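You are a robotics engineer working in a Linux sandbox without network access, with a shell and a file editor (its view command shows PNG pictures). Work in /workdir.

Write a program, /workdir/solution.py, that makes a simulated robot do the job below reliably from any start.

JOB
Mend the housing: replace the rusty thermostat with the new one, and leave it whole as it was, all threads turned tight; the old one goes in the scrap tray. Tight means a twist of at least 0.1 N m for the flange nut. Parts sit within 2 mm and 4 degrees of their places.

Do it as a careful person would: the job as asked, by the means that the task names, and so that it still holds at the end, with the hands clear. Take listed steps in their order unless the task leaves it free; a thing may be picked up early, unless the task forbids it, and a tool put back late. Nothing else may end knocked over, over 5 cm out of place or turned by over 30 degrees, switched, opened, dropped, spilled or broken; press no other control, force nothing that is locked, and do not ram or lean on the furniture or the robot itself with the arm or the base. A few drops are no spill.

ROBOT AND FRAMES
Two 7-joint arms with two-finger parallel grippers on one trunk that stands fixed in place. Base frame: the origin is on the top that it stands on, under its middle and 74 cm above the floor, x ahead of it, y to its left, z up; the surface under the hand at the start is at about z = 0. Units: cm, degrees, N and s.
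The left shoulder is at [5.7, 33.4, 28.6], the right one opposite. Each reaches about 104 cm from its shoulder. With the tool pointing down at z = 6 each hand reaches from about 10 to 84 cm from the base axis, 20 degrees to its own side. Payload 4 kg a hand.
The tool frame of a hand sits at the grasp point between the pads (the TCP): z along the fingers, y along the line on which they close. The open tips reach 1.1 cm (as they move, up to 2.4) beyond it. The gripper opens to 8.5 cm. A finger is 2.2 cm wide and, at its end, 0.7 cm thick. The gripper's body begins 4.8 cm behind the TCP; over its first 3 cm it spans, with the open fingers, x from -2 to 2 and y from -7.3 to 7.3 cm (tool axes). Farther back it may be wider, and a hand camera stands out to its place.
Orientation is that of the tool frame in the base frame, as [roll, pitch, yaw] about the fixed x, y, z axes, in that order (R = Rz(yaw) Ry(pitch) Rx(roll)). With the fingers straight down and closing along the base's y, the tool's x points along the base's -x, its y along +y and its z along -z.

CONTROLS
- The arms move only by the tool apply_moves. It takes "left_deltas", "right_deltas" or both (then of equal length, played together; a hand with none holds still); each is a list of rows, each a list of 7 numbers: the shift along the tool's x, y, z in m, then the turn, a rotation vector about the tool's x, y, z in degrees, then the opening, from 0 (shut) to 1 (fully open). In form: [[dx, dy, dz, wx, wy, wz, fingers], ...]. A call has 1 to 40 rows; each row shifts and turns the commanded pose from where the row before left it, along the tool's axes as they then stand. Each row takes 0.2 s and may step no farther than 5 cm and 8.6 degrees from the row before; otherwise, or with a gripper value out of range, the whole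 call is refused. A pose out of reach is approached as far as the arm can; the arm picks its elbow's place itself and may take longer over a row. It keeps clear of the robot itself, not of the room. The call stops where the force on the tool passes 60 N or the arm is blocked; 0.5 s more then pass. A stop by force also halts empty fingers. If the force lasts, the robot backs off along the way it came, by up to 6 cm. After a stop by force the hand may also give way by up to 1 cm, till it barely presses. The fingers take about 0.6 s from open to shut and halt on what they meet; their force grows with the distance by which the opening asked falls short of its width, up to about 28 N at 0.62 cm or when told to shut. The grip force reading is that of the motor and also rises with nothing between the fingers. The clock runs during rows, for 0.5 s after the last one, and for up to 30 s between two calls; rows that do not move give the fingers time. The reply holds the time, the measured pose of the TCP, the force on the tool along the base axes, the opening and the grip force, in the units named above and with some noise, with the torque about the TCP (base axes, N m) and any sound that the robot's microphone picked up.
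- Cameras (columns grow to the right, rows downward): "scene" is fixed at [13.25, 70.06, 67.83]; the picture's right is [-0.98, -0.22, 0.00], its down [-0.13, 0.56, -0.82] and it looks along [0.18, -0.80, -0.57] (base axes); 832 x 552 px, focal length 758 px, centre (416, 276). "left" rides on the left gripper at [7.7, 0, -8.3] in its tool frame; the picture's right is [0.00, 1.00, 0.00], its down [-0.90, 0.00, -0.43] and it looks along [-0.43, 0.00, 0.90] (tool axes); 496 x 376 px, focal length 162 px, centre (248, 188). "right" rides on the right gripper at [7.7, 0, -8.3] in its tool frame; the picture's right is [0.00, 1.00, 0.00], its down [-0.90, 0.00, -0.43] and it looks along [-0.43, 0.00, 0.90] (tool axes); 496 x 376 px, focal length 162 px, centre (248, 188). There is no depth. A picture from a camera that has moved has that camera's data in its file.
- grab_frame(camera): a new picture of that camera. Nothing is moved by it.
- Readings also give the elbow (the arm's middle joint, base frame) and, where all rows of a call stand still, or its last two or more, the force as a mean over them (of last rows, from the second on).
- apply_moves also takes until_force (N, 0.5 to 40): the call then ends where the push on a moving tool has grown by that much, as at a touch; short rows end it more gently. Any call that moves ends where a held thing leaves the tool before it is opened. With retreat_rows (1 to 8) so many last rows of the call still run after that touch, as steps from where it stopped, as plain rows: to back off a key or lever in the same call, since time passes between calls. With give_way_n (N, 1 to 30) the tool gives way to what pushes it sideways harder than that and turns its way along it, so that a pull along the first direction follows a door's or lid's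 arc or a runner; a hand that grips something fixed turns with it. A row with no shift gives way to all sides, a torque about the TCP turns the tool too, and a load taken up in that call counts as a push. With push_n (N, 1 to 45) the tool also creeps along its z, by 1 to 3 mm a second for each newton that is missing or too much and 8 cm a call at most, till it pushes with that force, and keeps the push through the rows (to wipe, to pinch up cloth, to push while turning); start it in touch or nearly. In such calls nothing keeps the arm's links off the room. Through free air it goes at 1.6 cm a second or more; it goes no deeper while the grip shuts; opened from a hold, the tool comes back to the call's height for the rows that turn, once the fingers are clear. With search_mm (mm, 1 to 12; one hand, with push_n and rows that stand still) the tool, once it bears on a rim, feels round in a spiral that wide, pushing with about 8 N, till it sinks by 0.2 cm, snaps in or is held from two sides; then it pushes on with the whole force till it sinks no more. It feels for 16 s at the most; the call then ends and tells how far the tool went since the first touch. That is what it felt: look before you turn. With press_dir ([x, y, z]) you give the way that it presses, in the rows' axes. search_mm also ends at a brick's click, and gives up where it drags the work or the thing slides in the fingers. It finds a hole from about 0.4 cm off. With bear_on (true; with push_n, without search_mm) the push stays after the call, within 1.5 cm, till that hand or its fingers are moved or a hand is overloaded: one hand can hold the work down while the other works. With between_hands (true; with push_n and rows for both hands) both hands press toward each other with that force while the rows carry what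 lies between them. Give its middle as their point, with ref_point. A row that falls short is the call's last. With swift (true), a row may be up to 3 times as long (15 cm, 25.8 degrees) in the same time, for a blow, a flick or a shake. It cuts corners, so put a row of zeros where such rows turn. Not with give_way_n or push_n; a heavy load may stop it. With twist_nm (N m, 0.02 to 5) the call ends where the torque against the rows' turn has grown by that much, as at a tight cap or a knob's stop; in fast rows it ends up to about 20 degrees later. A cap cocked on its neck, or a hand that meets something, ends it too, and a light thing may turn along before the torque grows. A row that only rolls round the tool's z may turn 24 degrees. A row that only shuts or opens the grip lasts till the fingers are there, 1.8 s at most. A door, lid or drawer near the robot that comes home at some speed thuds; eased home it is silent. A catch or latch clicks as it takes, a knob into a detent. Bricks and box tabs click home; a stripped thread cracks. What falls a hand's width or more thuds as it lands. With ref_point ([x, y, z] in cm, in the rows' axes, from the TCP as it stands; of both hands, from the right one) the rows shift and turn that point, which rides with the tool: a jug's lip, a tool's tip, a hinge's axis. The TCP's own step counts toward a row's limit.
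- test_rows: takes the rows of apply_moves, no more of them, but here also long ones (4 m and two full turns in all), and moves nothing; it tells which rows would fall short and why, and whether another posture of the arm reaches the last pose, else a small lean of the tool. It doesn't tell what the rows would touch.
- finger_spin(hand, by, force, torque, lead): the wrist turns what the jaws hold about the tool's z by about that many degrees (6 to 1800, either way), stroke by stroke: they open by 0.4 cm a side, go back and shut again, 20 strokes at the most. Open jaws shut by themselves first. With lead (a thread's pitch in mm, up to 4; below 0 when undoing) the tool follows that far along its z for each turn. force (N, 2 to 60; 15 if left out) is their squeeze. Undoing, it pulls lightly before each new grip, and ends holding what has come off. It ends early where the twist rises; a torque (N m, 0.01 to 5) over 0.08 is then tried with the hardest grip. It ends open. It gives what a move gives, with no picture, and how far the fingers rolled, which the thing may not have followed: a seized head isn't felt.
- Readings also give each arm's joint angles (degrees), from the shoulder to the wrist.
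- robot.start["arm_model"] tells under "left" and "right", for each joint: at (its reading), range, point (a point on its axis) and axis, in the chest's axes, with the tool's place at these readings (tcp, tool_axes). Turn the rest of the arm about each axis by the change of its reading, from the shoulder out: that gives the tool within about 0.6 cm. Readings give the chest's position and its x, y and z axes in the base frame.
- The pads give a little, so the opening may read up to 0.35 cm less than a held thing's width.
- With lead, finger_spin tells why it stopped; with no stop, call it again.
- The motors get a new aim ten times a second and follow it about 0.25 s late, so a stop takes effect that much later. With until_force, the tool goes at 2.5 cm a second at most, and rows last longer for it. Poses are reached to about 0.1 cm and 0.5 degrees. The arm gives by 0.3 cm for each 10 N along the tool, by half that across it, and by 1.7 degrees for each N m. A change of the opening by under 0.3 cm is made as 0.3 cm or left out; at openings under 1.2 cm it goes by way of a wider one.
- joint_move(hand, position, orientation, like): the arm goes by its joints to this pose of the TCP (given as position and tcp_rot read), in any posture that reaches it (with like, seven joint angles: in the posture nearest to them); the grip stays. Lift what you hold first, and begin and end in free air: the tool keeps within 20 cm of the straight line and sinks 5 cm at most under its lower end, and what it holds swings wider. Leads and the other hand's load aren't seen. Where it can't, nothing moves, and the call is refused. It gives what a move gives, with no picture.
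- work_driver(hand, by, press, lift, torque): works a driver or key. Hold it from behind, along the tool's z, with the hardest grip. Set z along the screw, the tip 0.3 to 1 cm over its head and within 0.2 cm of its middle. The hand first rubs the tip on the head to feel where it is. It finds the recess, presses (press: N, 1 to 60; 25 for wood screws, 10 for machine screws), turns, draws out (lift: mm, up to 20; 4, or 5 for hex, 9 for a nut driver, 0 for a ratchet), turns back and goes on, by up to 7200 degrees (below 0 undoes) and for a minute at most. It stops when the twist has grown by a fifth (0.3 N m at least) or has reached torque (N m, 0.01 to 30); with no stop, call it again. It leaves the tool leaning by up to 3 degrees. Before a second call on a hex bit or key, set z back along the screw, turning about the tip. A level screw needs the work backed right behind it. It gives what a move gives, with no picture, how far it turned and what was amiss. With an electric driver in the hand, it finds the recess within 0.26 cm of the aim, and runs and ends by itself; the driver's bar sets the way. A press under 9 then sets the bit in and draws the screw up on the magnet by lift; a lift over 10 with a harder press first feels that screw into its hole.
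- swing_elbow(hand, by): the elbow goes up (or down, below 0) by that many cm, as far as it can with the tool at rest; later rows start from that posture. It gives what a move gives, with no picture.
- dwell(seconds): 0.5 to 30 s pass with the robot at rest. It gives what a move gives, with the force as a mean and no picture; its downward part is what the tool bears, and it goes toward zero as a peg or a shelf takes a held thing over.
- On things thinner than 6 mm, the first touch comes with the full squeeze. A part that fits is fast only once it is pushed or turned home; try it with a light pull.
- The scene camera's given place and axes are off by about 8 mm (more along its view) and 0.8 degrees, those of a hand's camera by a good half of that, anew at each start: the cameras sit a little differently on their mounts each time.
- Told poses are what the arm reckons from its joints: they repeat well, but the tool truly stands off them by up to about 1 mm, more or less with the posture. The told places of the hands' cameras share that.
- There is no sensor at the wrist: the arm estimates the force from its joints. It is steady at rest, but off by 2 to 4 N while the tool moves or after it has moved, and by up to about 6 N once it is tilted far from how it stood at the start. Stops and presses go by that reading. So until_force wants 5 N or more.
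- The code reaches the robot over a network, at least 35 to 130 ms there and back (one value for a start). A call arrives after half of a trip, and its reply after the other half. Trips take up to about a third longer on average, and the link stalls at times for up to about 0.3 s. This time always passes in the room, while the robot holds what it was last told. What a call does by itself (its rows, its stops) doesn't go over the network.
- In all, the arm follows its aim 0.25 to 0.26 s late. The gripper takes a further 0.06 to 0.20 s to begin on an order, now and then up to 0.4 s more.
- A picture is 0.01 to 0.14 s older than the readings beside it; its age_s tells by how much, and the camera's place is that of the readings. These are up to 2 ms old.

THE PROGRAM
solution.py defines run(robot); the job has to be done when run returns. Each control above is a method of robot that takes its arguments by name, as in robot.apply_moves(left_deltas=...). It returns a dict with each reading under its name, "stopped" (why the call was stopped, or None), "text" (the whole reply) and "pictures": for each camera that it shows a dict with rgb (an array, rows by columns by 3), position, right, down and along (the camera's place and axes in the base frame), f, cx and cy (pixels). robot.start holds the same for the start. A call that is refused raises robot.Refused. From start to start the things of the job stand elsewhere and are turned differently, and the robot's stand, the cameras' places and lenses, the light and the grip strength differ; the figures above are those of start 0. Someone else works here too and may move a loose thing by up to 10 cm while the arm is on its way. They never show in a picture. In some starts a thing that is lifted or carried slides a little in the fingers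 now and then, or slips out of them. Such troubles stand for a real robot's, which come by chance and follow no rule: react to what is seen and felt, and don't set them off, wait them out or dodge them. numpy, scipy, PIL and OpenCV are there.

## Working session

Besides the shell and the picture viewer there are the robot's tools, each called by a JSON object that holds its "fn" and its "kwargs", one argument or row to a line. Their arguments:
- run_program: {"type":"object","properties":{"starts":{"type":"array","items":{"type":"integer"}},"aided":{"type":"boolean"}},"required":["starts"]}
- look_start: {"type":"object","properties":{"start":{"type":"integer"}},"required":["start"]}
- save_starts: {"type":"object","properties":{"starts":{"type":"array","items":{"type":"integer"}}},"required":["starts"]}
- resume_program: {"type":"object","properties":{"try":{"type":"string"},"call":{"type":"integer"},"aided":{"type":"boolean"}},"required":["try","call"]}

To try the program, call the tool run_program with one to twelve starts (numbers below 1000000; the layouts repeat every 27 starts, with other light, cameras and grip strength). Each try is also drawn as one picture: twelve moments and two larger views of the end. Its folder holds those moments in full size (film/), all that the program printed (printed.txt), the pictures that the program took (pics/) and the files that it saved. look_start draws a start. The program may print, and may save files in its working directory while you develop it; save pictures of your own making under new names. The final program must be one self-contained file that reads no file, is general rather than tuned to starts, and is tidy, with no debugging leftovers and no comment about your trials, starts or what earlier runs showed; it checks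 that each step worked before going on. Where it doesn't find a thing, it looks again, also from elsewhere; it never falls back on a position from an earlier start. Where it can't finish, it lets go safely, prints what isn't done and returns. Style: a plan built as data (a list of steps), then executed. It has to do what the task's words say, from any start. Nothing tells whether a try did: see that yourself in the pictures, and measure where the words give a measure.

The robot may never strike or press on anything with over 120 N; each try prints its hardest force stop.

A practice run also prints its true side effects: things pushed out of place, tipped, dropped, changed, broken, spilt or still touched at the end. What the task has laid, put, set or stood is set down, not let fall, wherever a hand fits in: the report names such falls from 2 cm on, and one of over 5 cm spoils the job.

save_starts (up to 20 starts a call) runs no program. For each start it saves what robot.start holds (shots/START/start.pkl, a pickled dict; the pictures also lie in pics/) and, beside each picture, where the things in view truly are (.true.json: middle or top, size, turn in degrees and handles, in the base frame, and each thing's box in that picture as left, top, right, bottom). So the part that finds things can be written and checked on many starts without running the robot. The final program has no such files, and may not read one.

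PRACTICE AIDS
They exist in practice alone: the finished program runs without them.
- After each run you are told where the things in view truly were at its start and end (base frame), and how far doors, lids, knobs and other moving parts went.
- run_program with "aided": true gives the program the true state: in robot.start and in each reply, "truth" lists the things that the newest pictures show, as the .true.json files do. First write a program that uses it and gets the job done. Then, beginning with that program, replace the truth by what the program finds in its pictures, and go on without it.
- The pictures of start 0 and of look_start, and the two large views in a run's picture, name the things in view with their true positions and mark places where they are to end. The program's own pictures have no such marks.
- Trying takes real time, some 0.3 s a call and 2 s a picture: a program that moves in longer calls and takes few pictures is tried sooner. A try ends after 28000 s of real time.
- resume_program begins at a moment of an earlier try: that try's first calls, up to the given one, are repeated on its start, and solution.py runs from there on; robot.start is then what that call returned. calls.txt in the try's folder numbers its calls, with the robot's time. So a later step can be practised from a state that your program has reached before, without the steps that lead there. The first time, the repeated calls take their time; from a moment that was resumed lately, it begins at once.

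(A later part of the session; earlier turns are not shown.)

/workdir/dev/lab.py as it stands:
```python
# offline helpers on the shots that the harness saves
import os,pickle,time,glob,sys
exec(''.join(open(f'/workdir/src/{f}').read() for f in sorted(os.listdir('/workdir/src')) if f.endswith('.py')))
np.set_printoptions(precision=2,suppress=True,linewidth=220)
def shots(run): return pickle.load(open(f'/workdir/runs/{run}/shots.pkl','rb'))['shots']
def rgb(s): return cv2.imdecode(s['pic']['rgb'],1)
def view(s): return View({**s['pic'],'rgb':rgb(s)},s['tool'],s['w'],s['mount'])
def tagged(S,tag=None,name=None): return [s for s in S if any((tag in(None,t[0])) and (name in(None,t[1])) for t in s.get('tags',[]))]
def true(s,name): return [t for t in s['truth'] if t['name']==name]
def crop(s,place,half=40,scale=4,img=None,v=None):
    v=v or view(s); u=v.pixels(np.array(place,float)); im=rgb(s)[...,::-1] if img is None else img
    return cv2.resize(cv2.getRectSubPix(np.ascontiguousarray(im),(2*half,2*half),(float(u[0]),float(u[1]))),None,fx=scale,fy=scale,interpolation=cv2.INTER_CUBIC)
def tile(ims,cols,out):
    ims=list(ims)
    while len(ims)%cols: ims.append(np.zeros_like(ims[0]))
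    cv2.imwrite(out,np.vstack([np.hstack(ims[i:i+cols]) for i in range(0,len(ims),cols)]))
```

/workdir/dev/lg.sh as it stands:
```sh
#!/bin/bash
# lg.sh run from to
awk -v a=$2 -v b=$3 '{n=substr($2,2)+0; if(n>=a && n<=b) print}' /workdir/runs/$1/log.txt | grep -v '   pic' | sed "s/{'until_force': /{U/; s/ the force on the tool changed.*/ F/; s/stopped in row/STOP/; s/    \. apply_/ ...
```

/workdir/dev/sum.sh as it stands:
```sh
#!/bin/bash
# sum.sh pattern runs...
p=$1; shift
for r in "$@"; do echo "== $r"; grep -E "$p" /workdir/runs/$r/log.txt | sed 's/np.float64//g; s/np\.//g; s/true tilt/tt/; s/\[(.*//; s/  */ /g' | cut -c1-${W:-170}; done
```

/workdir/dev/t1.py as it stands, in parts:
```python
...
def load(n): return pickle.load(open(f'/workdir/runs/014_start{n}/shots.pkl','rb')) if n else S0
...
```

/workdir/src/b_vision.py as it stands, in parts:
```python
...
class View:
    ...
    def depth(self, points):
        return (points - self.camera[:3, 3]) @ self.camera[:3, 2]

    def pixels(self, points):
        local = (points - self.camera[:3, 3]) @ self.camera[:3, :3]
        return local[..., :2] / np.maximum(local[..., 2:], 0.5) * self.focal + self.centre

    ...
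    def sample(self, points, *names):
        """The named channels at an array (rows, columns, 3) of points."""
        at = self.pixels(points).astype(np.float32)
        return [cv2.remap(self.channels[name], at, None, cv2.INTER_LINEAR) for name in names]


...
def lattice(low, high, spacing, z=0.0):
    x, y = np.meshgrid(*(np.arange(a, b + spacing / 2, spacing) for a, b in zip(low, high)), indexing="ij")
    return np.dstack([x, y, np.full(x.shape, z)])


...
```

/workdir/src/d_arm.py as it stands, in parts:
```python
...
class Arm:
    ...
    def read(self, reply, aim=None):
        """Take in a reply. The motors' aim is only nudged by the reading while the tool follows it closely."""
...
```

{"fn": "run_program", "kwargs": {
  "starts": [30,31,32,33,34,35],
  "aided": true
}}

```text
start 30: the program ran to its end; ended at 1504 s after 432 calls; force stops 0; side effects: none; picture: runs/021_start30/film.png
truly, at the start (base frame, cm): new thermostat middle [13.8, 24.1, 2.3], turned 107.0 degrees; water outlet middle [34.8, 6.0, 11.5], turned -90.0 degrees; flange nut middle [36.0, 10.8, 10.5], turned -90.0 degrees; flange nut middle [36.0, 1.2, 10.5], turned -90.0 degrees; scrap tray top [20.6, -17.3, 0.4], turned -57.0 degrees; scrap tray middle [20.6, -17.3, 1.5], turned -57.0 degrees; leaflet middle [59.4, 6.5, 13.3], turned -99.0 degrees
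truly, at the end (base frame, cm): water outlet middle [34.8, 6.1, 11.5], turned -90.0 degrees; flange nut middle [36.0, 10.8, 10.5], turned 130.0 degrees; flange nut middle [36.0, 1.2, 10.5], turned -124.0 degrees; rusty thermostat middle [21.1, -16.4, 2.7], turned 166.0 degrees; scrap tray top [20.6, -17.3, 0.4], turned -57.0 degrees
To take the first nut off: the right hand has no free way.
To take the first nut off: the first nut slipped out.
To take the second nut off: the second nut slipped out.
To put the rusty thermostat in the tray: the rusty thermostat slipped out.
To screw the first nut on: the first nut slipped out.
To screw the second nut on: the second nut slipped out.
end 1504.4 s, 432 calls, 99 pictures, cpu 25

start 31: the program ran to its end; ended at 996 s after 386 calls; force stops 4, the hardest at 87 N; side effects: none; picture: runs/021_start31/film.png
truly, at the start (base frame, cm): new thermostat middle [29.6, 13.2, 2.3], turned 149.0 degrees; water outlet middle [34.8, -4.0, 11.5], turned -90.0 degrees; flange nut middle [36.0, 0.8, 10.5], turned -90.0 degrees; flange nut middle [36.0, -8.8, 10.5], turned -90.0 degrees; scrap tray top [19.7, 0.3, 0.4], turned 97.0 degrees; scrap tray middle [19.7, 0.3, 1.5], turned 97.0 degrees; leaflet middle [64.1, 0.0, 13.3], turned -96.0 degrees
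truly, at the end (base frame, cm): new thermostat middle [32.5, 10.4, 2.4], turned 26.0 degrees; water outlet middle [17.8, -17.9, 4.0], turned 170.0 degrees; flange nut middle [40.0, 13.1, 0.6], turned -30.0 degrees; flange nut middle [48.0, -10.0, 0.6], turned -30.0 degrees; rusty thermostat middle [19.9, 0.0, 2.7], turned -99.0 degrees; scrap tray top [18.8, 0.3, 0.4], turned 92.0 degrees
To take the second nut off: the second nut slipped out.
To lift the outlet off: the outlet slipped out.
To seat the new thermostat: the new thermostat slipped out.
To seat the new thermostat: neither hand gets at the new thermostat.
To seat the new thermostat: neither hand gets at the new thermostat.
To seat the new thermostat: neither hand gets at the new thermostat.
To seat the new thermostat: neither hand gets at the new thermostat.
To seat the new thermostat: neither hand gets at the new thermostat.
To seat the new thermostat: neither hand gets at the new thermostat.
To seat the new thermostat: neither hand gets at the new thermostat.
Not done: seat the new thermostat; put the outlet back; screw the first nut on; screw the second nut on; see that the rusty thermostat is still in the tray
end 996.1 s, 386 calls, 118 pictures, cpu 46

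start 32: the program ran to its end; ended at 1344 s after 391 calls; force stops 0; side effects: none; picture: runs/021_start32/film.png
truly, at the start (base frame, cm): new thermostat middle [23.5, 21.6, 2.3], turned -115.0 degrees; water outlet middle [29.8, 11.0, 11.5], turned -90.0 degrees; flange nut middle [31.0, 15.8, 10.5], turned -90.0 degrees; flange nut middle [31.0, 6.2, 10.5], turned -90.0 degrees; scrap tray top [15.7, 4.2, 0.4], turned 142.0 degrees; leaflet middle [60.5, 10.6, 13.3], turned -76.0 degrees; scrap tray middle [15.7, 4.2, 1.5], turned 142.0 degrees
truly, at the end (base frame, cm): new thermostat middle [31.0, 11.0, 7.0], turned -90.0 degrees; water outlet middle [29.8, 11.1, 11.5], turned -90.0 degrees; flange nut middle [31.0, 15.8, 10.5], turned -174.0 degrees; flange nut middle [31.0, 6.2, 10.5], turned -161.0 degrees; rusty thermostat middle [15.8, 3.9, 2.7], turned -68.0 degrees; scrap tray top [15.7, 4.2, 0.4], turned 142.0 degrees; thread seal bottle middle [69.0, -43.5, 8.7], turned -81.0 degrees
To take the first nut off: the first nut slipped out.
To take the second nut off: the second nut slipped out.
To seat the new thermostat: the new thermostat slipped out.
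To screw the first nut on: the first nut slipped out.
To screw the second nut on: the second nut slipped out.
end 1343.7 s, 391 calls, 101 pictures, cpu 24

start 33: the program ran to its end; ended at 519 s after 209 calls; force stops 0; side effects: none; picture: runs/021_start33/film.png
truly, at the start (base frame, cm): new thermostat middle [27.6, 16.7, 2.3], turned -65.0 degrees; water outlet middle [34.8, 1.0, 11.5], turned -90.0 degrees; flange nut middle [36.0, 5.8, 10.5], turned -90.0 degrees; flange nut middle [36.0, -3.8, 10.5], turned -90.0 degrees; scrap tray top [25.2, -12.8, 0.4], turned -74.0 degrees; leaflet middle [55.6, -12.7, 13.3], turned -96.0 degrees; scrap tray middle [25.2, -12.8, 1.5], turned -74.0 degrees
truly, at the end (base frame, cm): new thermostat middle [27.6, 16.7, 2.3], turned -65.0 degrees; water outlet middle [34.8, 1.0, 11.5], turned -90.0 degrees; flange nut middle [38.5, 12.7, 0.6], turned 109.0 degrees; flange nut middle [36.0, -3.8, 10.5], turned -90.0 degrees; scrap tray top [25.2, -12.8, 0.4], turned -74.0 degrees
To take the first nut off: the first nut slipped out.
To take the first nut off: neither hand gets at the first nut.
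To take the first nut off: neither hand gets at the first nut.
To take the first nut off: neither hand gets at the first nut.
To take the first nut off: neither hand gets at the first nut.
To take the first nut off: neither hand gets at the first nut.
To take the first nut off: neither hand gets at the first nut.
To take the first nut off: neither hand gets at the first nut.
Not done: take the first nut off; take the second nut off; lift the outlet off; put the rusty thermostat in the tray; seat the new thermostat; put the outlet back; screw the first nut on; screw the second nut on; see that the rusty thermostat is still in the tray
end 518.9 s, 209 calls, 69 pictures, cpu 19

start 34: the program ran to its end; ended at 1011 s after 342 calls; force stops 0; side effects: none; picture: runs/021_start34/film.png
truly, at the start (base frame, cm): new thermostat middle [30.4, 31.2, 2.3], turned -151.0 degrees; water outlet middle [29.8, 11.0, 11.5], turned -90.0 degrees; flange nut middle [31.0, 15.8, 10.5], turned -90.0 degrees; flange nut middle [31.0, 6.2, 10.5], turned -90.0 degrees; scrap tray top [36.0, -9.9, 0.4], turned -127.0 degrees; leaflet middle [59.2, 17.7, 13.3], turned -88.0 degrees; scrap tray middle [36.0, -9.9, 1.5], turned -127.0 degrees
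truly, at the end (base frame, cm): new thermostat middle [30.4, 31.2, 2.3], turned -151.0 degrees; water outlet middle [29.8, 11.0, 11.5], turned -90.0 degrees; flange nut middle [22.2, 16.3, 0.6], turned 113.0 degrees; flange nut middle [-7.5, 11.6, 0.8], turned -100.0 degrees; scrap tray top [36.0, -9.9, 0.4], turned -127.0 degrees; thread seal bottle middle [69.0, -43.5, 8.7], turned -81.0 degrees
To take the first nut off: the first nut slipped out.
To take the second nut off: the second nut slipped out.
To take the second nut off: the second nut isn't in sight.
To take the second nut off: the second nut isn't in sight.
To take the second nut off: the second nut isn't in sight.
To take the second nut off: the second nut isn't in sight.
To take the second nut off: the second nut isn't in sight.
To take the second nut off: the second nut isn't in sight.
To take the second nut off: the second nut isn't in sight.
Not done: take the second nut off; lift the outlet off; put the rusty thermostat in the tray; seat the new thermostat; put the outlet back; screw the first nut on; screw the second nut on; see that the rusty thermostat is still in the tray
end 1010.9 s, 342 calls, 146 pictures, cpu 28

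start 35: the program ran to its end; ended at 1325 s after 371 calls; force stops 0; side effects: none; picture: runs/021_start35/film.png
truly, at the start (base frame, cm): new thermostat middle [45.7, 20.6, 2.3], turned 33.0 degrees; water outlet middle [34.8, 11.0, 11.5], turned -90.0 degrees; flange nut middle [36.0, 15.8, 10.5], turned -90.0 degrees; flange nut middle [36.0, 6.2, 10.5], turned -90.0 degrees; scrap tray top [38.9, -15.2, 0.4], turned -86.0 degrees; scrap tray middle [38.9, -15.2, 1.5], turned -86.0 degrees; leaflet middle [63.9, -2.1, 13.3], turned -90.0 degrees
truly, at the end (base frame, cm): new thermostat middle [36.0, 10.9, 7.0], turned 90.0 degrees; water outlet middle [34.8, 11.1, 11.5], turned -90.0 degrees; flange nut middle [36.0, 15.8, 10.5], turned -142.0 degrees; flange nut middle [36.0, 6.2, 10.5], turned 23.0 degrees; rusty thermostat middle [38.9, -14.6, 2.7], turned -132.0 degrees; scrap tray top [38.9, -15.2, 0.4], turned -86.0 degrees
To take the first nut off: the first nut slipped out.
To put the rusty thermostat in the tray: the rusty thermostat slipped out.
To screw the second nut on: the second nut slipped out.
end 1324.8 s, 371 calls, 89 pictures, cpu 20
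```

```bash
cd /workdir && W=150 dev/sum.sh 'DROPPED|TROUBLE|EXAMINED|GONE|CLOSED|LET GO|CHECKED|CHOSE|force on the tool pass|blocked' 021_start31 | head -70; grep -n 'passed\|blocked\|60 N' runs/021_start31/log.txt | cut -c1-260
```

```text
== 021_start31
 109.8 #68 EXAMINED new thermostat est [29.64 13.16 0. ] -112 tilt 0 ERR [ 0.04 -0.04 0. ] -80.8 tt 0 score 0.65 {'views': 4}
 109.8 #68 CHOSE first nut est [35.98 0.74 9.9 ] 0 tilt 0 ERR [-0.02 -0.06 0. ] 0.1 tt 0 {'starts': 12, 'cost': (4.211767606456562), 'grip': (1.28, (1
 332.3 #87 LET GO r first nut est [40.01 12.96 0. ] -114 tilt 0 ERR [ 0.01 -0.14 0. ] 6.0 tt 0 inhand [-0.12 -0.1 7.82] w 2.65 score 0.82 
 332.3 #87 CHOSE first nut est [40.01 12.96 0. ] -114 tilt 0 ERR [ 0.01 -0.14 0. ] 6.0 tt 0 {'starts': 12, 'cost': (0.22533281229722016), 'grip': (1.2
 332.3 #87 CHOSE second nut est [36. -8.86 9.9 ] 0 tilt 0 ERR [ 0. -0.06 0. ] 0.1 tt 0 {'starts': 12, 'cost': (4.92277289276082), 'grip': (1.28, (180.
 539.9 #98 DROPPED second nut [ 39.16 -11.54 6.7 ]
 539.9 #98 TROUBLE the second nut slipped out 
 568.5 #114 . apply_ l 12 {} [24.1 64.53 13.4 ] [-175. -8. 63.] w 8.46 F [ 3.9 2.6 -0.7] Tz 0.11 j [34 4] stopped in row 11 (left hand): the arm was b
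 568.5 #114 TROUBLE the left hand didn't arrive: stopped in row 11 (left hand): the arm was blocked (hand on something outside); the commanded pose is
 578.8 #122 EXAMINED second nut est [28.82 58.57 0.05] -85 tilt 101 ERR [-11.18 45.47 0.05] -25.5 tt 0 score -0.26 {'views': 4}
 582.2 #124 . apply_ l 9 {} [20.5 58.5 17.14] [180. 2. 34.] w 8.27 F [ 4.2 -5.8 2.8] Tz 0.09 j [20 32] stopped in row 6 (left hand): the force on the 
 582.2 #124 TROUBLE the left hand didn't arrive: stopped in row 6 (left hand): the force on the tool passed its limit at 62 N (the readings are from a
 597.9 #135 . apply_ l 24 {} [14.63 56.91 10.37] [171. 0. 106.] w 8.5 F [1.2 3.5 0.7] Tz 0.08 j [24 10] stopped in row 10 (left hand): the force on th
 597.9 #135 TROUBLE the left hand didn't arrive: stopped in row 10 (left hand): the force on the tool passed its limit at 87 N (the readings are from 
 597.9 #135 EXAMINED second nut est [13.85 58.86 0. ] -135 tilt 0 ERR [-26.15 45.76 0. ] -14.9 tt 0 score 0.24 {'views': 3}
 601.7 #138 . apply_ l 6 {} [14.57 55.38 25.17] [172. 7. 106.] w 8.5 F [ 1.6 0.4 -1.4] Tz 0.07 j [ 34 -24] stopped in row 5 (left hand): the force on 
 601.7 #138 TROUBLE the left hand didn't arrive: stopped in row 5 (left hand): the force on the tool passed its limit at 76 N (the readings are from a
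 603.6 #140 . apply_ l 1 {} [14.82 54.2 26.58] [173. 14. 106.] w 8.5 F [ 0.7 -0.4 -2.2] Tz 0.15 j [ 38 -20] stopped in row 1 (left hand): the force on
 603.6 #140 TROUBLE the left hand didn't arrive: stopped in row 1 (left hand): the force on the tool passed its limit at 78 N (the readings are from a
 627.0 #158 EXAMINED second nut est [38.59 -9.68 4.36] -174 tilt 0 ERR [-0.01 -0.08 -0.04] -27.8 tt 0 score 0.58 {'views': 4}
 627.0 #158 CHOSE second nut est [38.64 -9.65 4.36] 156 tilt 0 ERR [ 0.04 -0.05 -0.04] 2.2 tt 0 {'starts': 0, 'cost': inf, 'grip': None}
 627.0 #158 CHOSE second nut est [38.64 -9.65 4.36] 156 tilt 0 ERR [ 0.04 -0.05 -0.04] 2.2 tt 0 {'starts': 34, 'cost': (7.593332639894999), 'grip': (1
 637.3 #163 CLOSED r second nut est [38.64 -9.65 4.36] 156 tilt 0 ERR [ 0.04 -0.05 -0.04] -0.8 tt 0 inhand [-0.51 -0.01 2.56] w 1.29 
 647.9 #172 LET GO r second nut est [ 48.03 -10.09 0.05] 116 tilt 0 ERR [ 0.03 -0.09 0.05] -4.0 tt 0 inhand [-0.51 -0.07 7.6 ] w 2.65 score 0.82 
 671.9 #190 EXAMINED second nut est [ 47.98 -10.02 0. ] 84 tilt 0 ERR [-0.02 -0.02 0. ] 24.5 tt 0 score 0.87 {'views': 4}
 671.9 #190 CHOSE second nut est [ 47.99 -10. 0. ] 60 tilt 0 ERR [-0.01 -0. 0. ] 0.5 tt 0 {'starts': 10, 'cost': (0.12162700304318128), 'grip': (1.28,
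 671.9 #190 CHOSE outlet est [35.99 -4.06 7.5 ] 0 tilt 0 ERR [-0.01 -0.06 0. ] 0.1 tt 0 {'starts': 4, 'cost': (6.567618470338148), 'grip': (3.0, (180.
 680.5 #195 CLOSED r outlet est [35.99 -4.06 7.5 ] 0 tilt 0 ERR [-0.01 -0.06 0. ] 0.1 tt 0 inhand [0.04 0. 6.69] w 3.0 
 682.4 #197 DROPPED outlet [35.93 -4.05 11.95]
 682.4 #197 TROUBLE the outlet slipped out 
 687.2 #202 CHECKED outlet est [35.99 -4.06 7.5 ] 0 tilt 0 ERR [15.19 -1.86 8.15] 9.1 tt 112 score -0.02 
 701.5 #212 TROUBLE the right hand has no free way 
 706.8 #216 EXAMINED outlet est [15.5 -1.71 3.53] -8 tilt 110 ERR [ 0.05 -0.25 -0.19] 0.6 tt 112 score 0.82 {'views': 4}
 706.8 #216 CHOSE outlet est [15.5 -1.71 3.53] -8 tilt 110 ERR [ 0.05 -0.25 -0.19] 0.6 tt 112 {'starts': 0, 'cost': inf, 'grip': None}
 706.8 #216 CHOSE outlet est [15.5 -1.71 3.53] -8 tilt 110 ERR [ 0.05 -0.25 -0.19] 0.6 tt 112 {'starts': 304, 'cost': (16.381911134928917), 'grip': (3
 724.7 #222 CLOSED r outlet est [15.5 -1.71 3.53] -8 tilt 110 ERR [-0.05 0.15 -0.29] -3.4 tt 113 inhand [2.1 0.44 2.87] w 3.0 
 741.3 #233 LET GO r outlet est [ 15.05 -17.47 0.55] -110 tilt 9 ERR [-2.54 1.61 0.55] -10.2 tt 0 inhand [ 5.09 1.17 10.87] w 5.11 score 0.32 
 746.3 #236 TROUBLE the right hand didn't arrive: out of reach 
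 747.9 #238 TROUBLE the right hand didn't arrive: out of reach 
 749.5 #240 TROUBLE the right hand didn't arrive: out of reach 
 751.1 #242 TROUBLE the right hand didn't arrive: out of reach 
 785.0 #259 TROUBLE the left hand has no free way 
 786.9 #261 EXAMINED outlet est [ 17.58 -19.24 0. ] -100 tilt 0 ERR [-0.02 -0.16 0. ] -0.4 tt 0 score 0.92 {'views': 4}
 786.9 #261 CHOSE outlet est [ 17.57 -19.23 0. ] -100 tilt 0 ERR [-0.02 -0.15 0. ] 0.1 tt 0 {'starts': 4, 'cost': (0.6704636414451907), 'grip': (3.0, 
 786.9 #261 CHOSE rusty thermostat est [35.99 -4.06 4.7 ] 90 tilt 0 ERR [-0.01 -0.06 0. ] 0.1 tt 0 {'starts': 4, 'cost': (4.9363715447291625), 'grip':
 798.2 #266 CLOSED l rusty thermostat est [35.99 -4.06 4.7 ] 90 tilt 0 ERR [ 0.09 -0.06 0. ] 0.1 tt 0 inhand [-0.07 0.03 5.61] w 1.21 
 808.2 #275 LET GO l rusty thermostat est [19.88 -0.08 0.4 ] 85 tilt 0 ERR [-0.02 -0.08 0. ] 3.7 tt 0 inhand [-0.12 0.05 10.65] w 3.0 score 0.82 
 808.2 #275 CHOSE new thermostat est [29.65 13.13 0. ] -36 tilt 0 ERR [ 0.05 -0.07 0. ] -4.8 tt 0 {'starts': 4, 'cost': (3.565885473495792), 'grip': (
 808.2 #275 CHOSE new thermostat est [29.65 13.13 0. ] -36 tilt 0 ERR [ 0.05 -0.07 0. ] -4.8 tt 0 {'starts': 4, 'cost': (7.158622539920641), 'grip': (
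 818.1 #282 CLOSED l new thermostat est [29.6 13.2 0. ] -28 tilt 0 ERR [-0.1 -0.1 0. ] -0.8 tt 0 inhand [ 0.05 -0.13 5.62] w 1.21 
 822.0 #284 DROPPED new thermostat [33.86 4.25 11.88]
 822.0 #284 TROUBLE the new thermostat slipped out 
 842.8 #298 EXAMINED new thermostat est [37.35 -6.25 3.95] -2 tilt 70 ERR [ 3.73 -14.8 2.33] -27.8 tt 66 score 0.30 {'views': 4}
 842.8 #298 CHOSE new thermostat est [37.35 -6.25 3.95] -2 tilt 70 ERR [ 3.73 -14.8 2.33] -27.8 tt 66 {'starts': 0, 'cost': inf, 'grip': None}
 842.8 #298 CHOSE new thermostat est [37.35 -6.25 3.95] -2 tilt 70 ERR [ 3.73 -14.8 2.33] -27.8 tt 66 {'starts': 0, 'cost': inf, 'grip': None}
 842.8 #298 TROUBLE neither hand gets at the new thermostat 
 866.1 #312 EXAMINED new thermostat est [37.12 -6.51 4.11] 90 tilt 74 ERR [ 3.73 -14.88 2.33] 64.2 tt 66 score 0.29 {'views': 4}
 866.1 #312 CHOSE new thermostat est [37.12 -6.51 4.11] 90 tilt 74 ERR [ 3.73 -14.88 2.33] 64.2 tt 66 {'starts': 0, 'cost': inf, 'grip': None}
 866.1 #312 CHOSE new thermostat est [37.12 -6.51 4.11] 90 tilt 74 ERR [ 3.73 -14.88 2.33] 64.2 tt 66 {'starts': 0, 'cost': inf, 'grip': None}
 866.1 #312 TROUBLE neither hand gets at the new thermostat 
 889.6 #326 EXAMINED new thermostat est [37.48 -6.12 4.05] 5 tilt 70 ERR [ 3.73 -14.76 2.43] -20.9 tt 66 score 0.29 {'views': 4}
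 889.6 #326 CHOSE new thermostat est [37.48 -6.12 4.05] 5 tilt 70 ERR [ 3.73 -14.76 2.43] -20.9 tt 66 {'starts': 0, 'cost': inf, 'grip': None}
 889.6 #326 CHOSE new thermostat est [37.48 -6.12 4.05] 5 tilt 70 ERR [ 3.73 -14.76 2.43] -20.9 tt 66 {'starts': 0, 'cost': inf, 'grip': None}
 889.6 #326 TROUBLE neither hand gets at the new thermostat 
 913.7 #340 EXAMINED new thermostat est [37.4 -6.06 3.95] -82 tilt 70 ERR [ 3.69 -14.67 2.32] 71.6 tt 66 score 0.29 {'views': 4}
 913.7 #340 CHOSE new thermostat est [37.4 -6.06 3.95] -82 tilt 70 ERR [ 3.69 -14.67 2.32] 71.6 tt 66 {'starts': 0, 'cost': inf, 'grip': None}
 913.7 #340 CHOSE new thermostat est [37.4 -6.06 3.95] -82 tilt 70 ERR [ 3.69 -14.67 2.32] 71.6 tt 66 {'starts': 0, 'cost': inf, 'grip': None}
 913.7 #340 TROUBLE neither hand gets at the new thermostat 
 938.0 #354 EXAMINED new thermostat est [37.33 -6.24 4.05] -119 tilt 71 ERR [ 3.72 -14.77 2.4 ] 34.8 tt 66 score 0.29 {'views': 4}
137:  568.5 #114    . apply_ l 12 {} [24.1  64.53 13.4 ] [-175.   -8.   63.] w 8.46 F [ 3.9  2.6 -0.7] Tz 0.11 j [34  4] stopped in row 11 (left hand): the arm was blocked (hand on something outside); the commanded pose is now the 
138:  568.5 #114 TROUBLE the left hand didn't arrive: stopped in row 11 (left hand): the arm was blocked (hand on something outside); the commanded pose is now the measured one [('new thermostat', [29.6, 13.2, 2.3], 0), ('water outlet', [34.8, -4.0, 11.5], 0),
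150:  582.2 #124    . apply_ l 9 {} [20.5  58.5  17.14] [180.   2.  34.] w 8.27 F [ 4.2 -5.8  2.8] Tz 0.09 j [20 32] stopped in row 6 (left hand): the force on the tool passed its limit at 62 N (the readings are from after the 
151:  582.2 #124 TROUBLE the left hand didn't arrive: stopped in row 6 (left hand): the force on the tool passed its limit at 62 N (the readings are from after the stop); the commanded pose is now the measured one [('new thermostat', [29.6, 13.2, 2.3], 0), ('w
162:  597.9 #135    . apply_ l 24 {} [14.63 56.91 10.37] [171.   0. 106.] w 8.5 F [1.2 3.5 0.7] Tz 0.08 j [24 10] stopped in row 10 (left hand): the force on the tool passed its limit at 87 N (the readings are from after the
163:  597.9 #135 TROUBLE the left hand didn't arrive: stopped in row 10 (left hand): the force on the tool passed its limit at 87 N (the readings are from after the stop); the commanded pose is now the measured one [('new thermostat', [29.6, 13.2, 2.3], 0), ('
167:  601.7 #138    . apply_ l 6 {} [14.57 55.38 25.17] [172.   7. 106.] w 8.5 F [ 1.6  0.4 -1.4] Tz 0.07 j [ 34 -24] stopped in row 5 (left hand): the force on the tool passed its limit at 76 N (the readings are from after the 
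168:  601.7 #138 TROUBLE the left hand didn't arrive: stopped in row 5 (left hand): the force on the tool passed its limit at 76 N (the readings are from after the stop); the commanded pose is now the measured one [('new thermostat', [29.6, 13.2, 2.3], 0), ('w
170:  603.6 #140    . apply_ l 1 {} [14.82 54.2  26.58] [173.  14. 106.] w 8.5 F [ 0.7 -0.4 -2.2] Tz 0.15 j [ 38 -20] stopped in row 1 (left hand): the force on the tool passed its limit at 78 N (the readings are from after the 
171:  603.6 #140 TROUBLE the left hand didn't arrive: stopped in row 1 (left hand): the force on the tool passed its limit at 78 N (the readings are from after the stop); the commanded pose is now the measured one [('new thermostat', [29.6, 13.2, 2.3], 0), ('w
```

View /workdir/runs/021_start31/film.png

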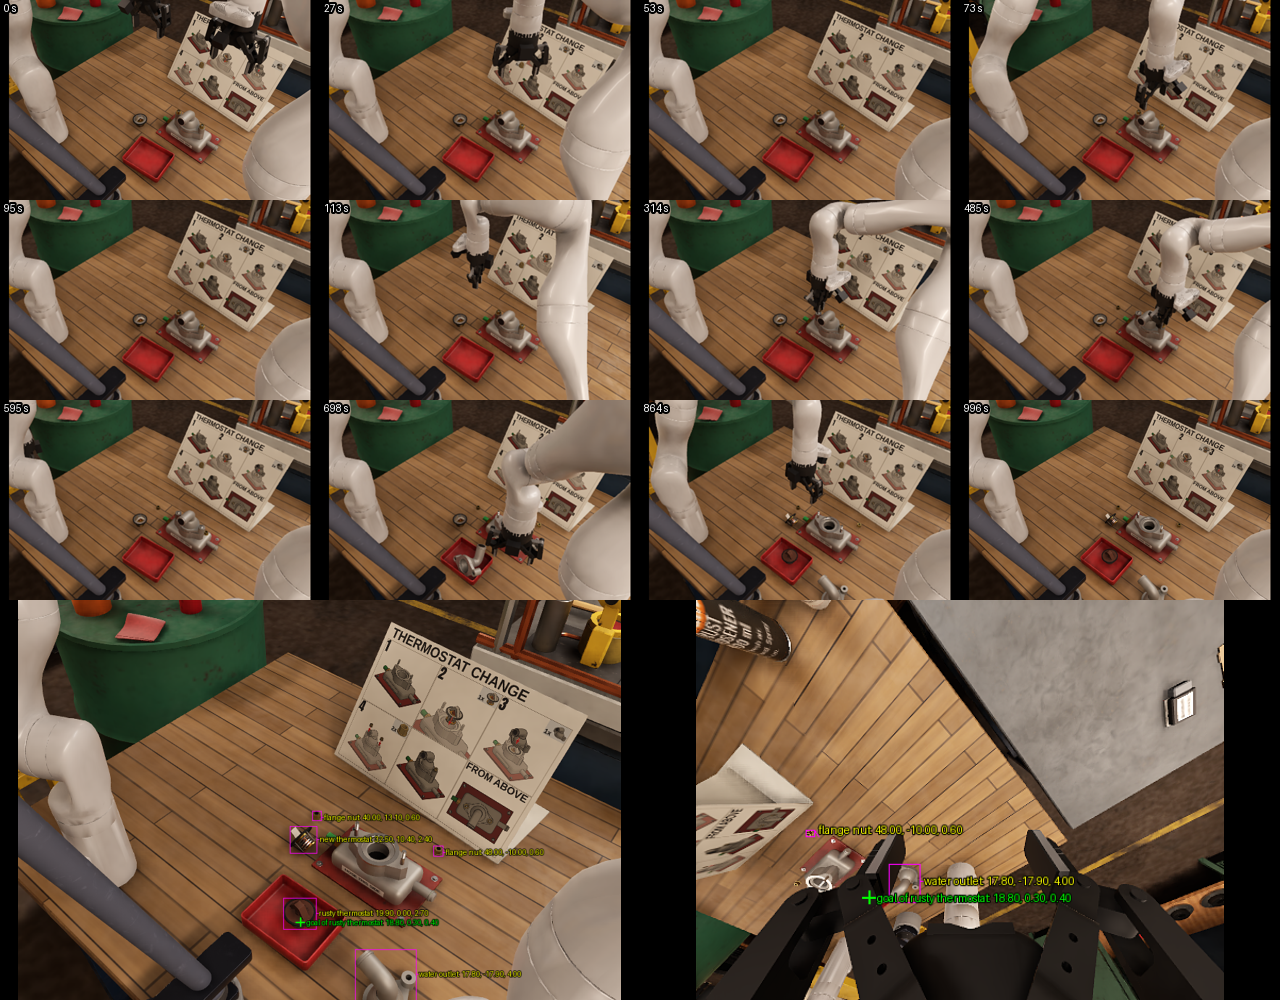

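```bash
cd /workdir && dev/lg.sh 021_start31 99 135 150 | grep -v CHOSE | sed 's/np.float64//g' | cut -c1-125; python3 - <<'EOF'
exec(open('dev/lab.py').read())
S=shots('021_start31')
sel=[s for s in S if 99<s['call']<136]
print([(s['call'],s['side']) for s in sel])
tile([cv2.resize(rgb(s)[...,::-1],None,fx=.8,fy=.8) for s in sel[:9]],3,'/tmp/a.png')
EOF
```

```text
 541.4 #99 r 2 {} [ 39.17 -11.58 12.02] [180. -0. 158.] w 8.5 F [ 0. -0.3 -0.6] Tz 0.18 j [-51 90] 
 546.5 #100 r 23 {} [ 39.2 -11.52 23.98] [-180. -0. -17.] w 8.5 F [-1.1 -0.3 0. ] Tz 0.14 j [-12 -54] 
 549.9 #102 r 13 {} [ 39.18 -11.6 23.99] [180. 0. 83.] w 8.5 F [-0.6 0.3 0.4] Tz 0.05 j [-33 39] 
 549.9 #103 BLOB second nut est [27.64 58.27 0.47] -0 tilt 0 ERR [-12.36 45.17 0.47] 0.0 true tilt 0 score 0.13 
 551.1 #104 r 2 {} [ 39.16 -11.59 27.34] [180. -0. 83.] w 8.5 F [0.1 1. 0.4] Tz 0.14 j [-34 40] 
 552.3 #105 r 3 {} [ 39.18 -11.58 33.98] [180. 0. 83.] w 8.5 F [-0.6 -1.3 -1.2] Tz 0.28 j [-34 42] 
 556.2 #106 r 16 {} [ 35.95 -59.02 34.06] [180. 0. -41.] w 8.5 F [ 0.5 -0.9 0. ] Tz 0.15 j [8 2] 
 558.2 #107 l 7 {} [25.16 48.64 13.44] [180. 0. 4.] w 8.5 F [ 0.9 0.8 -0.2] Tz 0.15 j [13 39] 
 560.2 #108 l 7 {U12.0} [25.34 48.69 10. ] [180. 0. 4.] w 8.5 F [-0.3 2.7 0. ] Tz 0.25 j [12 42] 
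 561.3 #110 l 2 {} [25.33 48.7 12.14] [-180. 0. 4.] w 8.5 F [ 2.1 1.1 -1.2] Tz 0.05 j [13 40] 
 563.9 #111 l 6 {} [23.91 67.49 17.8 ] [-180. -0. 4.] w 8.5 F [2. 1. 0.6] Tz 0.02 j [17 66] 
 565.8 #112 l 6 {U12.0} [23.97 67.58 14.93] [-180. -0. 4.] w 8.5 F [-0.1 0.1 0.1] Tz 0.14 j [16 67] 
 568.5 #114 l 12 {} [24.1 64.53 13.4 ] [-175. -8. 63.] w 8.46 F [ 3.9 2.6 -0.7] Tz 0.11 j [34 4] STOP 11 (left hand): the arm
 568.5 #114 TROUBLE the left hand didn't arrive: STOP 11 (left hand): the arm was blocked (hand on something outside); the co
 571.1 #115 l 6 {} [37.22 56.42 12.29] [178. -0. 95.] w 8.5 F [0.9 1.4 0.2] Tz 0.03 j [ 35 -34] 
 572.0 #116 l 1 {} [37.33 56.13 12.09] [180. 0. 94.] w 8.5 F [ 0.7 1.3 -0.6] Tz 0.11 j [ 35 -35] 
 574.3 #117 l 5 {U12.0} [37.36 56.07 9.97] [180. 0. 94.] w 8.5 F [0.7 0.1 0.7] Tz 0.07 j [ 33 -33] 
 575.4 #119 l 2 {} [37.36 56.13 12.02] [180. 0. 94.] w 8.5 F [ 1.4 0.5 -1.5] Tz 0.03 j [ 35 -35] 
 577.2 #120 l 6 {} [25.74 55.97 12.05] [180. 0. 50.] w 8.5 F [ 0.8 1.2 -0.7] Tz 0.06 j [25 15] 
 578.8 #121 l 5 {U12.0} [25.66 56.1 9.96] [180. 0. 50.] w 8.5 F [1.2 1.2 0. ] Tz 0.15 j [23 17] 
 578.8 #122 EXAMINED second nut est [28.82 58.57 0.05] -85 tilt 101 ERR [-11.18 45.47 0.05] -25.5 true tilt 0 score -0.26 {'v
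 578.8 #122 BLOB second nut est [16.55 57.1 0.47] -0 tilt 0 ERR [-23.45 44. 0.47] 0.0 true tilt 0 score 0.11 
 580.6 #123 l 2 {} [25.66 56.05 12.08] [180. 0. 50.] w 8.5 F [0.8 1.6 0. ] Tz 0.17 j [25 14] 
 582.2 #124 l 9 {} [20.5 58.5 17.14] [180. 2. 34.] w 8.27 F [ 4.2 -5.8 2.8] Tz 0.09 j [20 32] STOP 6 (left hand): the force o
 582.2 #124 TROUBLE the left hand didn't arrive: STOP 6 (left hand): the force on the tool passed its limit at 62 N (the read
 585.2 #125 l 11 {} [26.5 58.14 12.11] [180. 1. 112.] w 8.5 F [0.7 0.7 1. ] Tz 0.03 j [ 33 -39] 
 586.0 #126 l 1 {} [26.44 58.09 12.09] [180. 1. 112.] w 8.5 F [0.2 1. 0.9] Tz 0.03 j [ 33 -39] 
 587.5 #127 l 5 {U12.0} [26.46 58.04 10.01] [180. 0. 112.] w 8.5 F [1.1 0.5 0.4] Tz 0.17 j [ 31 -36] 
 588.6 #129 l 2 {} [26.45 58.04 12.02] [179. 0. 112.] w 8.5 F [ 1. 1.5 -0.1] Tz 0.04 j [ 33 -39] 
 590.4 #130 l 6 {} [15.25 54.51 12.01] [180. -0. 66.] w 8.5 F [1.4 0.3 0.6] Tz 0.14 j [26 13] 
 592.0 #131 l 5 {U12.0} [15.26 54.45 9.93] [180. 0. 66.] w 8.5 F [1.2 1.1 0.6] Tz 0.1 j [24 17] 
 595.1 #133 l 12 {} [16.54 57.32 9.89] [-180. 0. 156.] w 8.5 F [ 1.4 0.5 -1. ] Tz 0.08 j [ 48 -55] 
 597.9 #135 l 24 {} [14.63 56.91 10.37] [171. 0. 106.] w 8.5 F [1.2 3.5 0.7] Tz 0.08 j [24 10] STOP 10 (left hand): the force
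 597.9 #135 TROUBLE the left hand didn't arrive: STOP 10 (left hand): the force on the tool passed its limit at 87 N (the rea
 597.9 #135 EXAMINED second nut est [13.85 58.86 0. ] -135 tilt 0 ERR [-26.15 45.76 0. ] -14.9 true tilt 0 score 0.24 {'views
[(101, 'right'), (103, 'right'), (109, 'left'), (113, 'left'), (118, 'left'), (122, 'left'), (128, 'left'), (132, 'left'), (134, 'left')]
```

View /tmp/a.png

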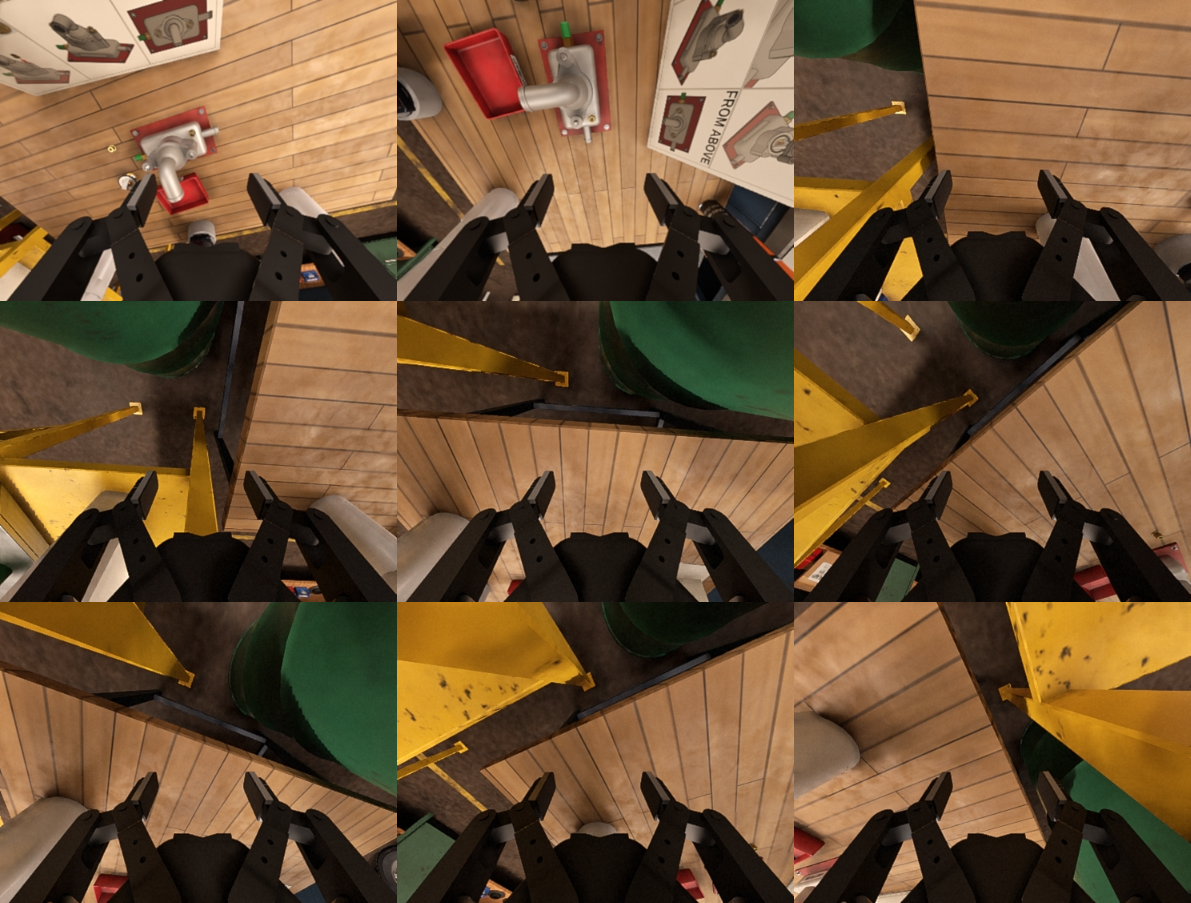

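```bash
cd /workdir && python3 - <<'EOF'
exec(open('dev/lab.py').read())
ims=[]
for r in sorted(glob.glob('runs/019_start*'))+sorted(glob.glob('runs/021_start*')):
    S=pickle.load(open(r+'/shots.pkl','rb'))['shots']
    G=lattice((-30,-90),(100,90),0.7)
    acc=[]
    for s in [s for s in S if s['tool'][2,3]>19][:40]:
        v=view(s); at=v.pixels(G).astype(np.float32)
        im=cv2.remap(rgb(s),at,None,cv2.INTER_LINEAR).astype(float); seen,=v.sample(G,'seen'); ok=(seen>.9)&(v.depth(G)>2)
        im[~ok]=np.nan; acc.append(im)
    import warnings; warnings.simplefilter('ignore')
    m=np.nan_to_num(np.nanmedian(acc,axis=0)).astype(np.uint8)[...,::-1].copy()
    for y in (-60,60): cv2.line(m,(int((y+90)/.7),0),(int((y+90)/.7),999),(255,255,0),1)
    for x in (-10,75): cv2.line(m,(0,int((x+30)/.7)),(999,int((x+30)/.7)),(255,255,0),1)
    m=np.ascontiguousarray(m[::-1,::-1]); cv2.putText(m,r[-2:],(3,14),0,.5,(255,255,255),1); ims.append(m)
tile(ims,5,'/tmp/a.png')
EOF
```

```text
(no output)
```

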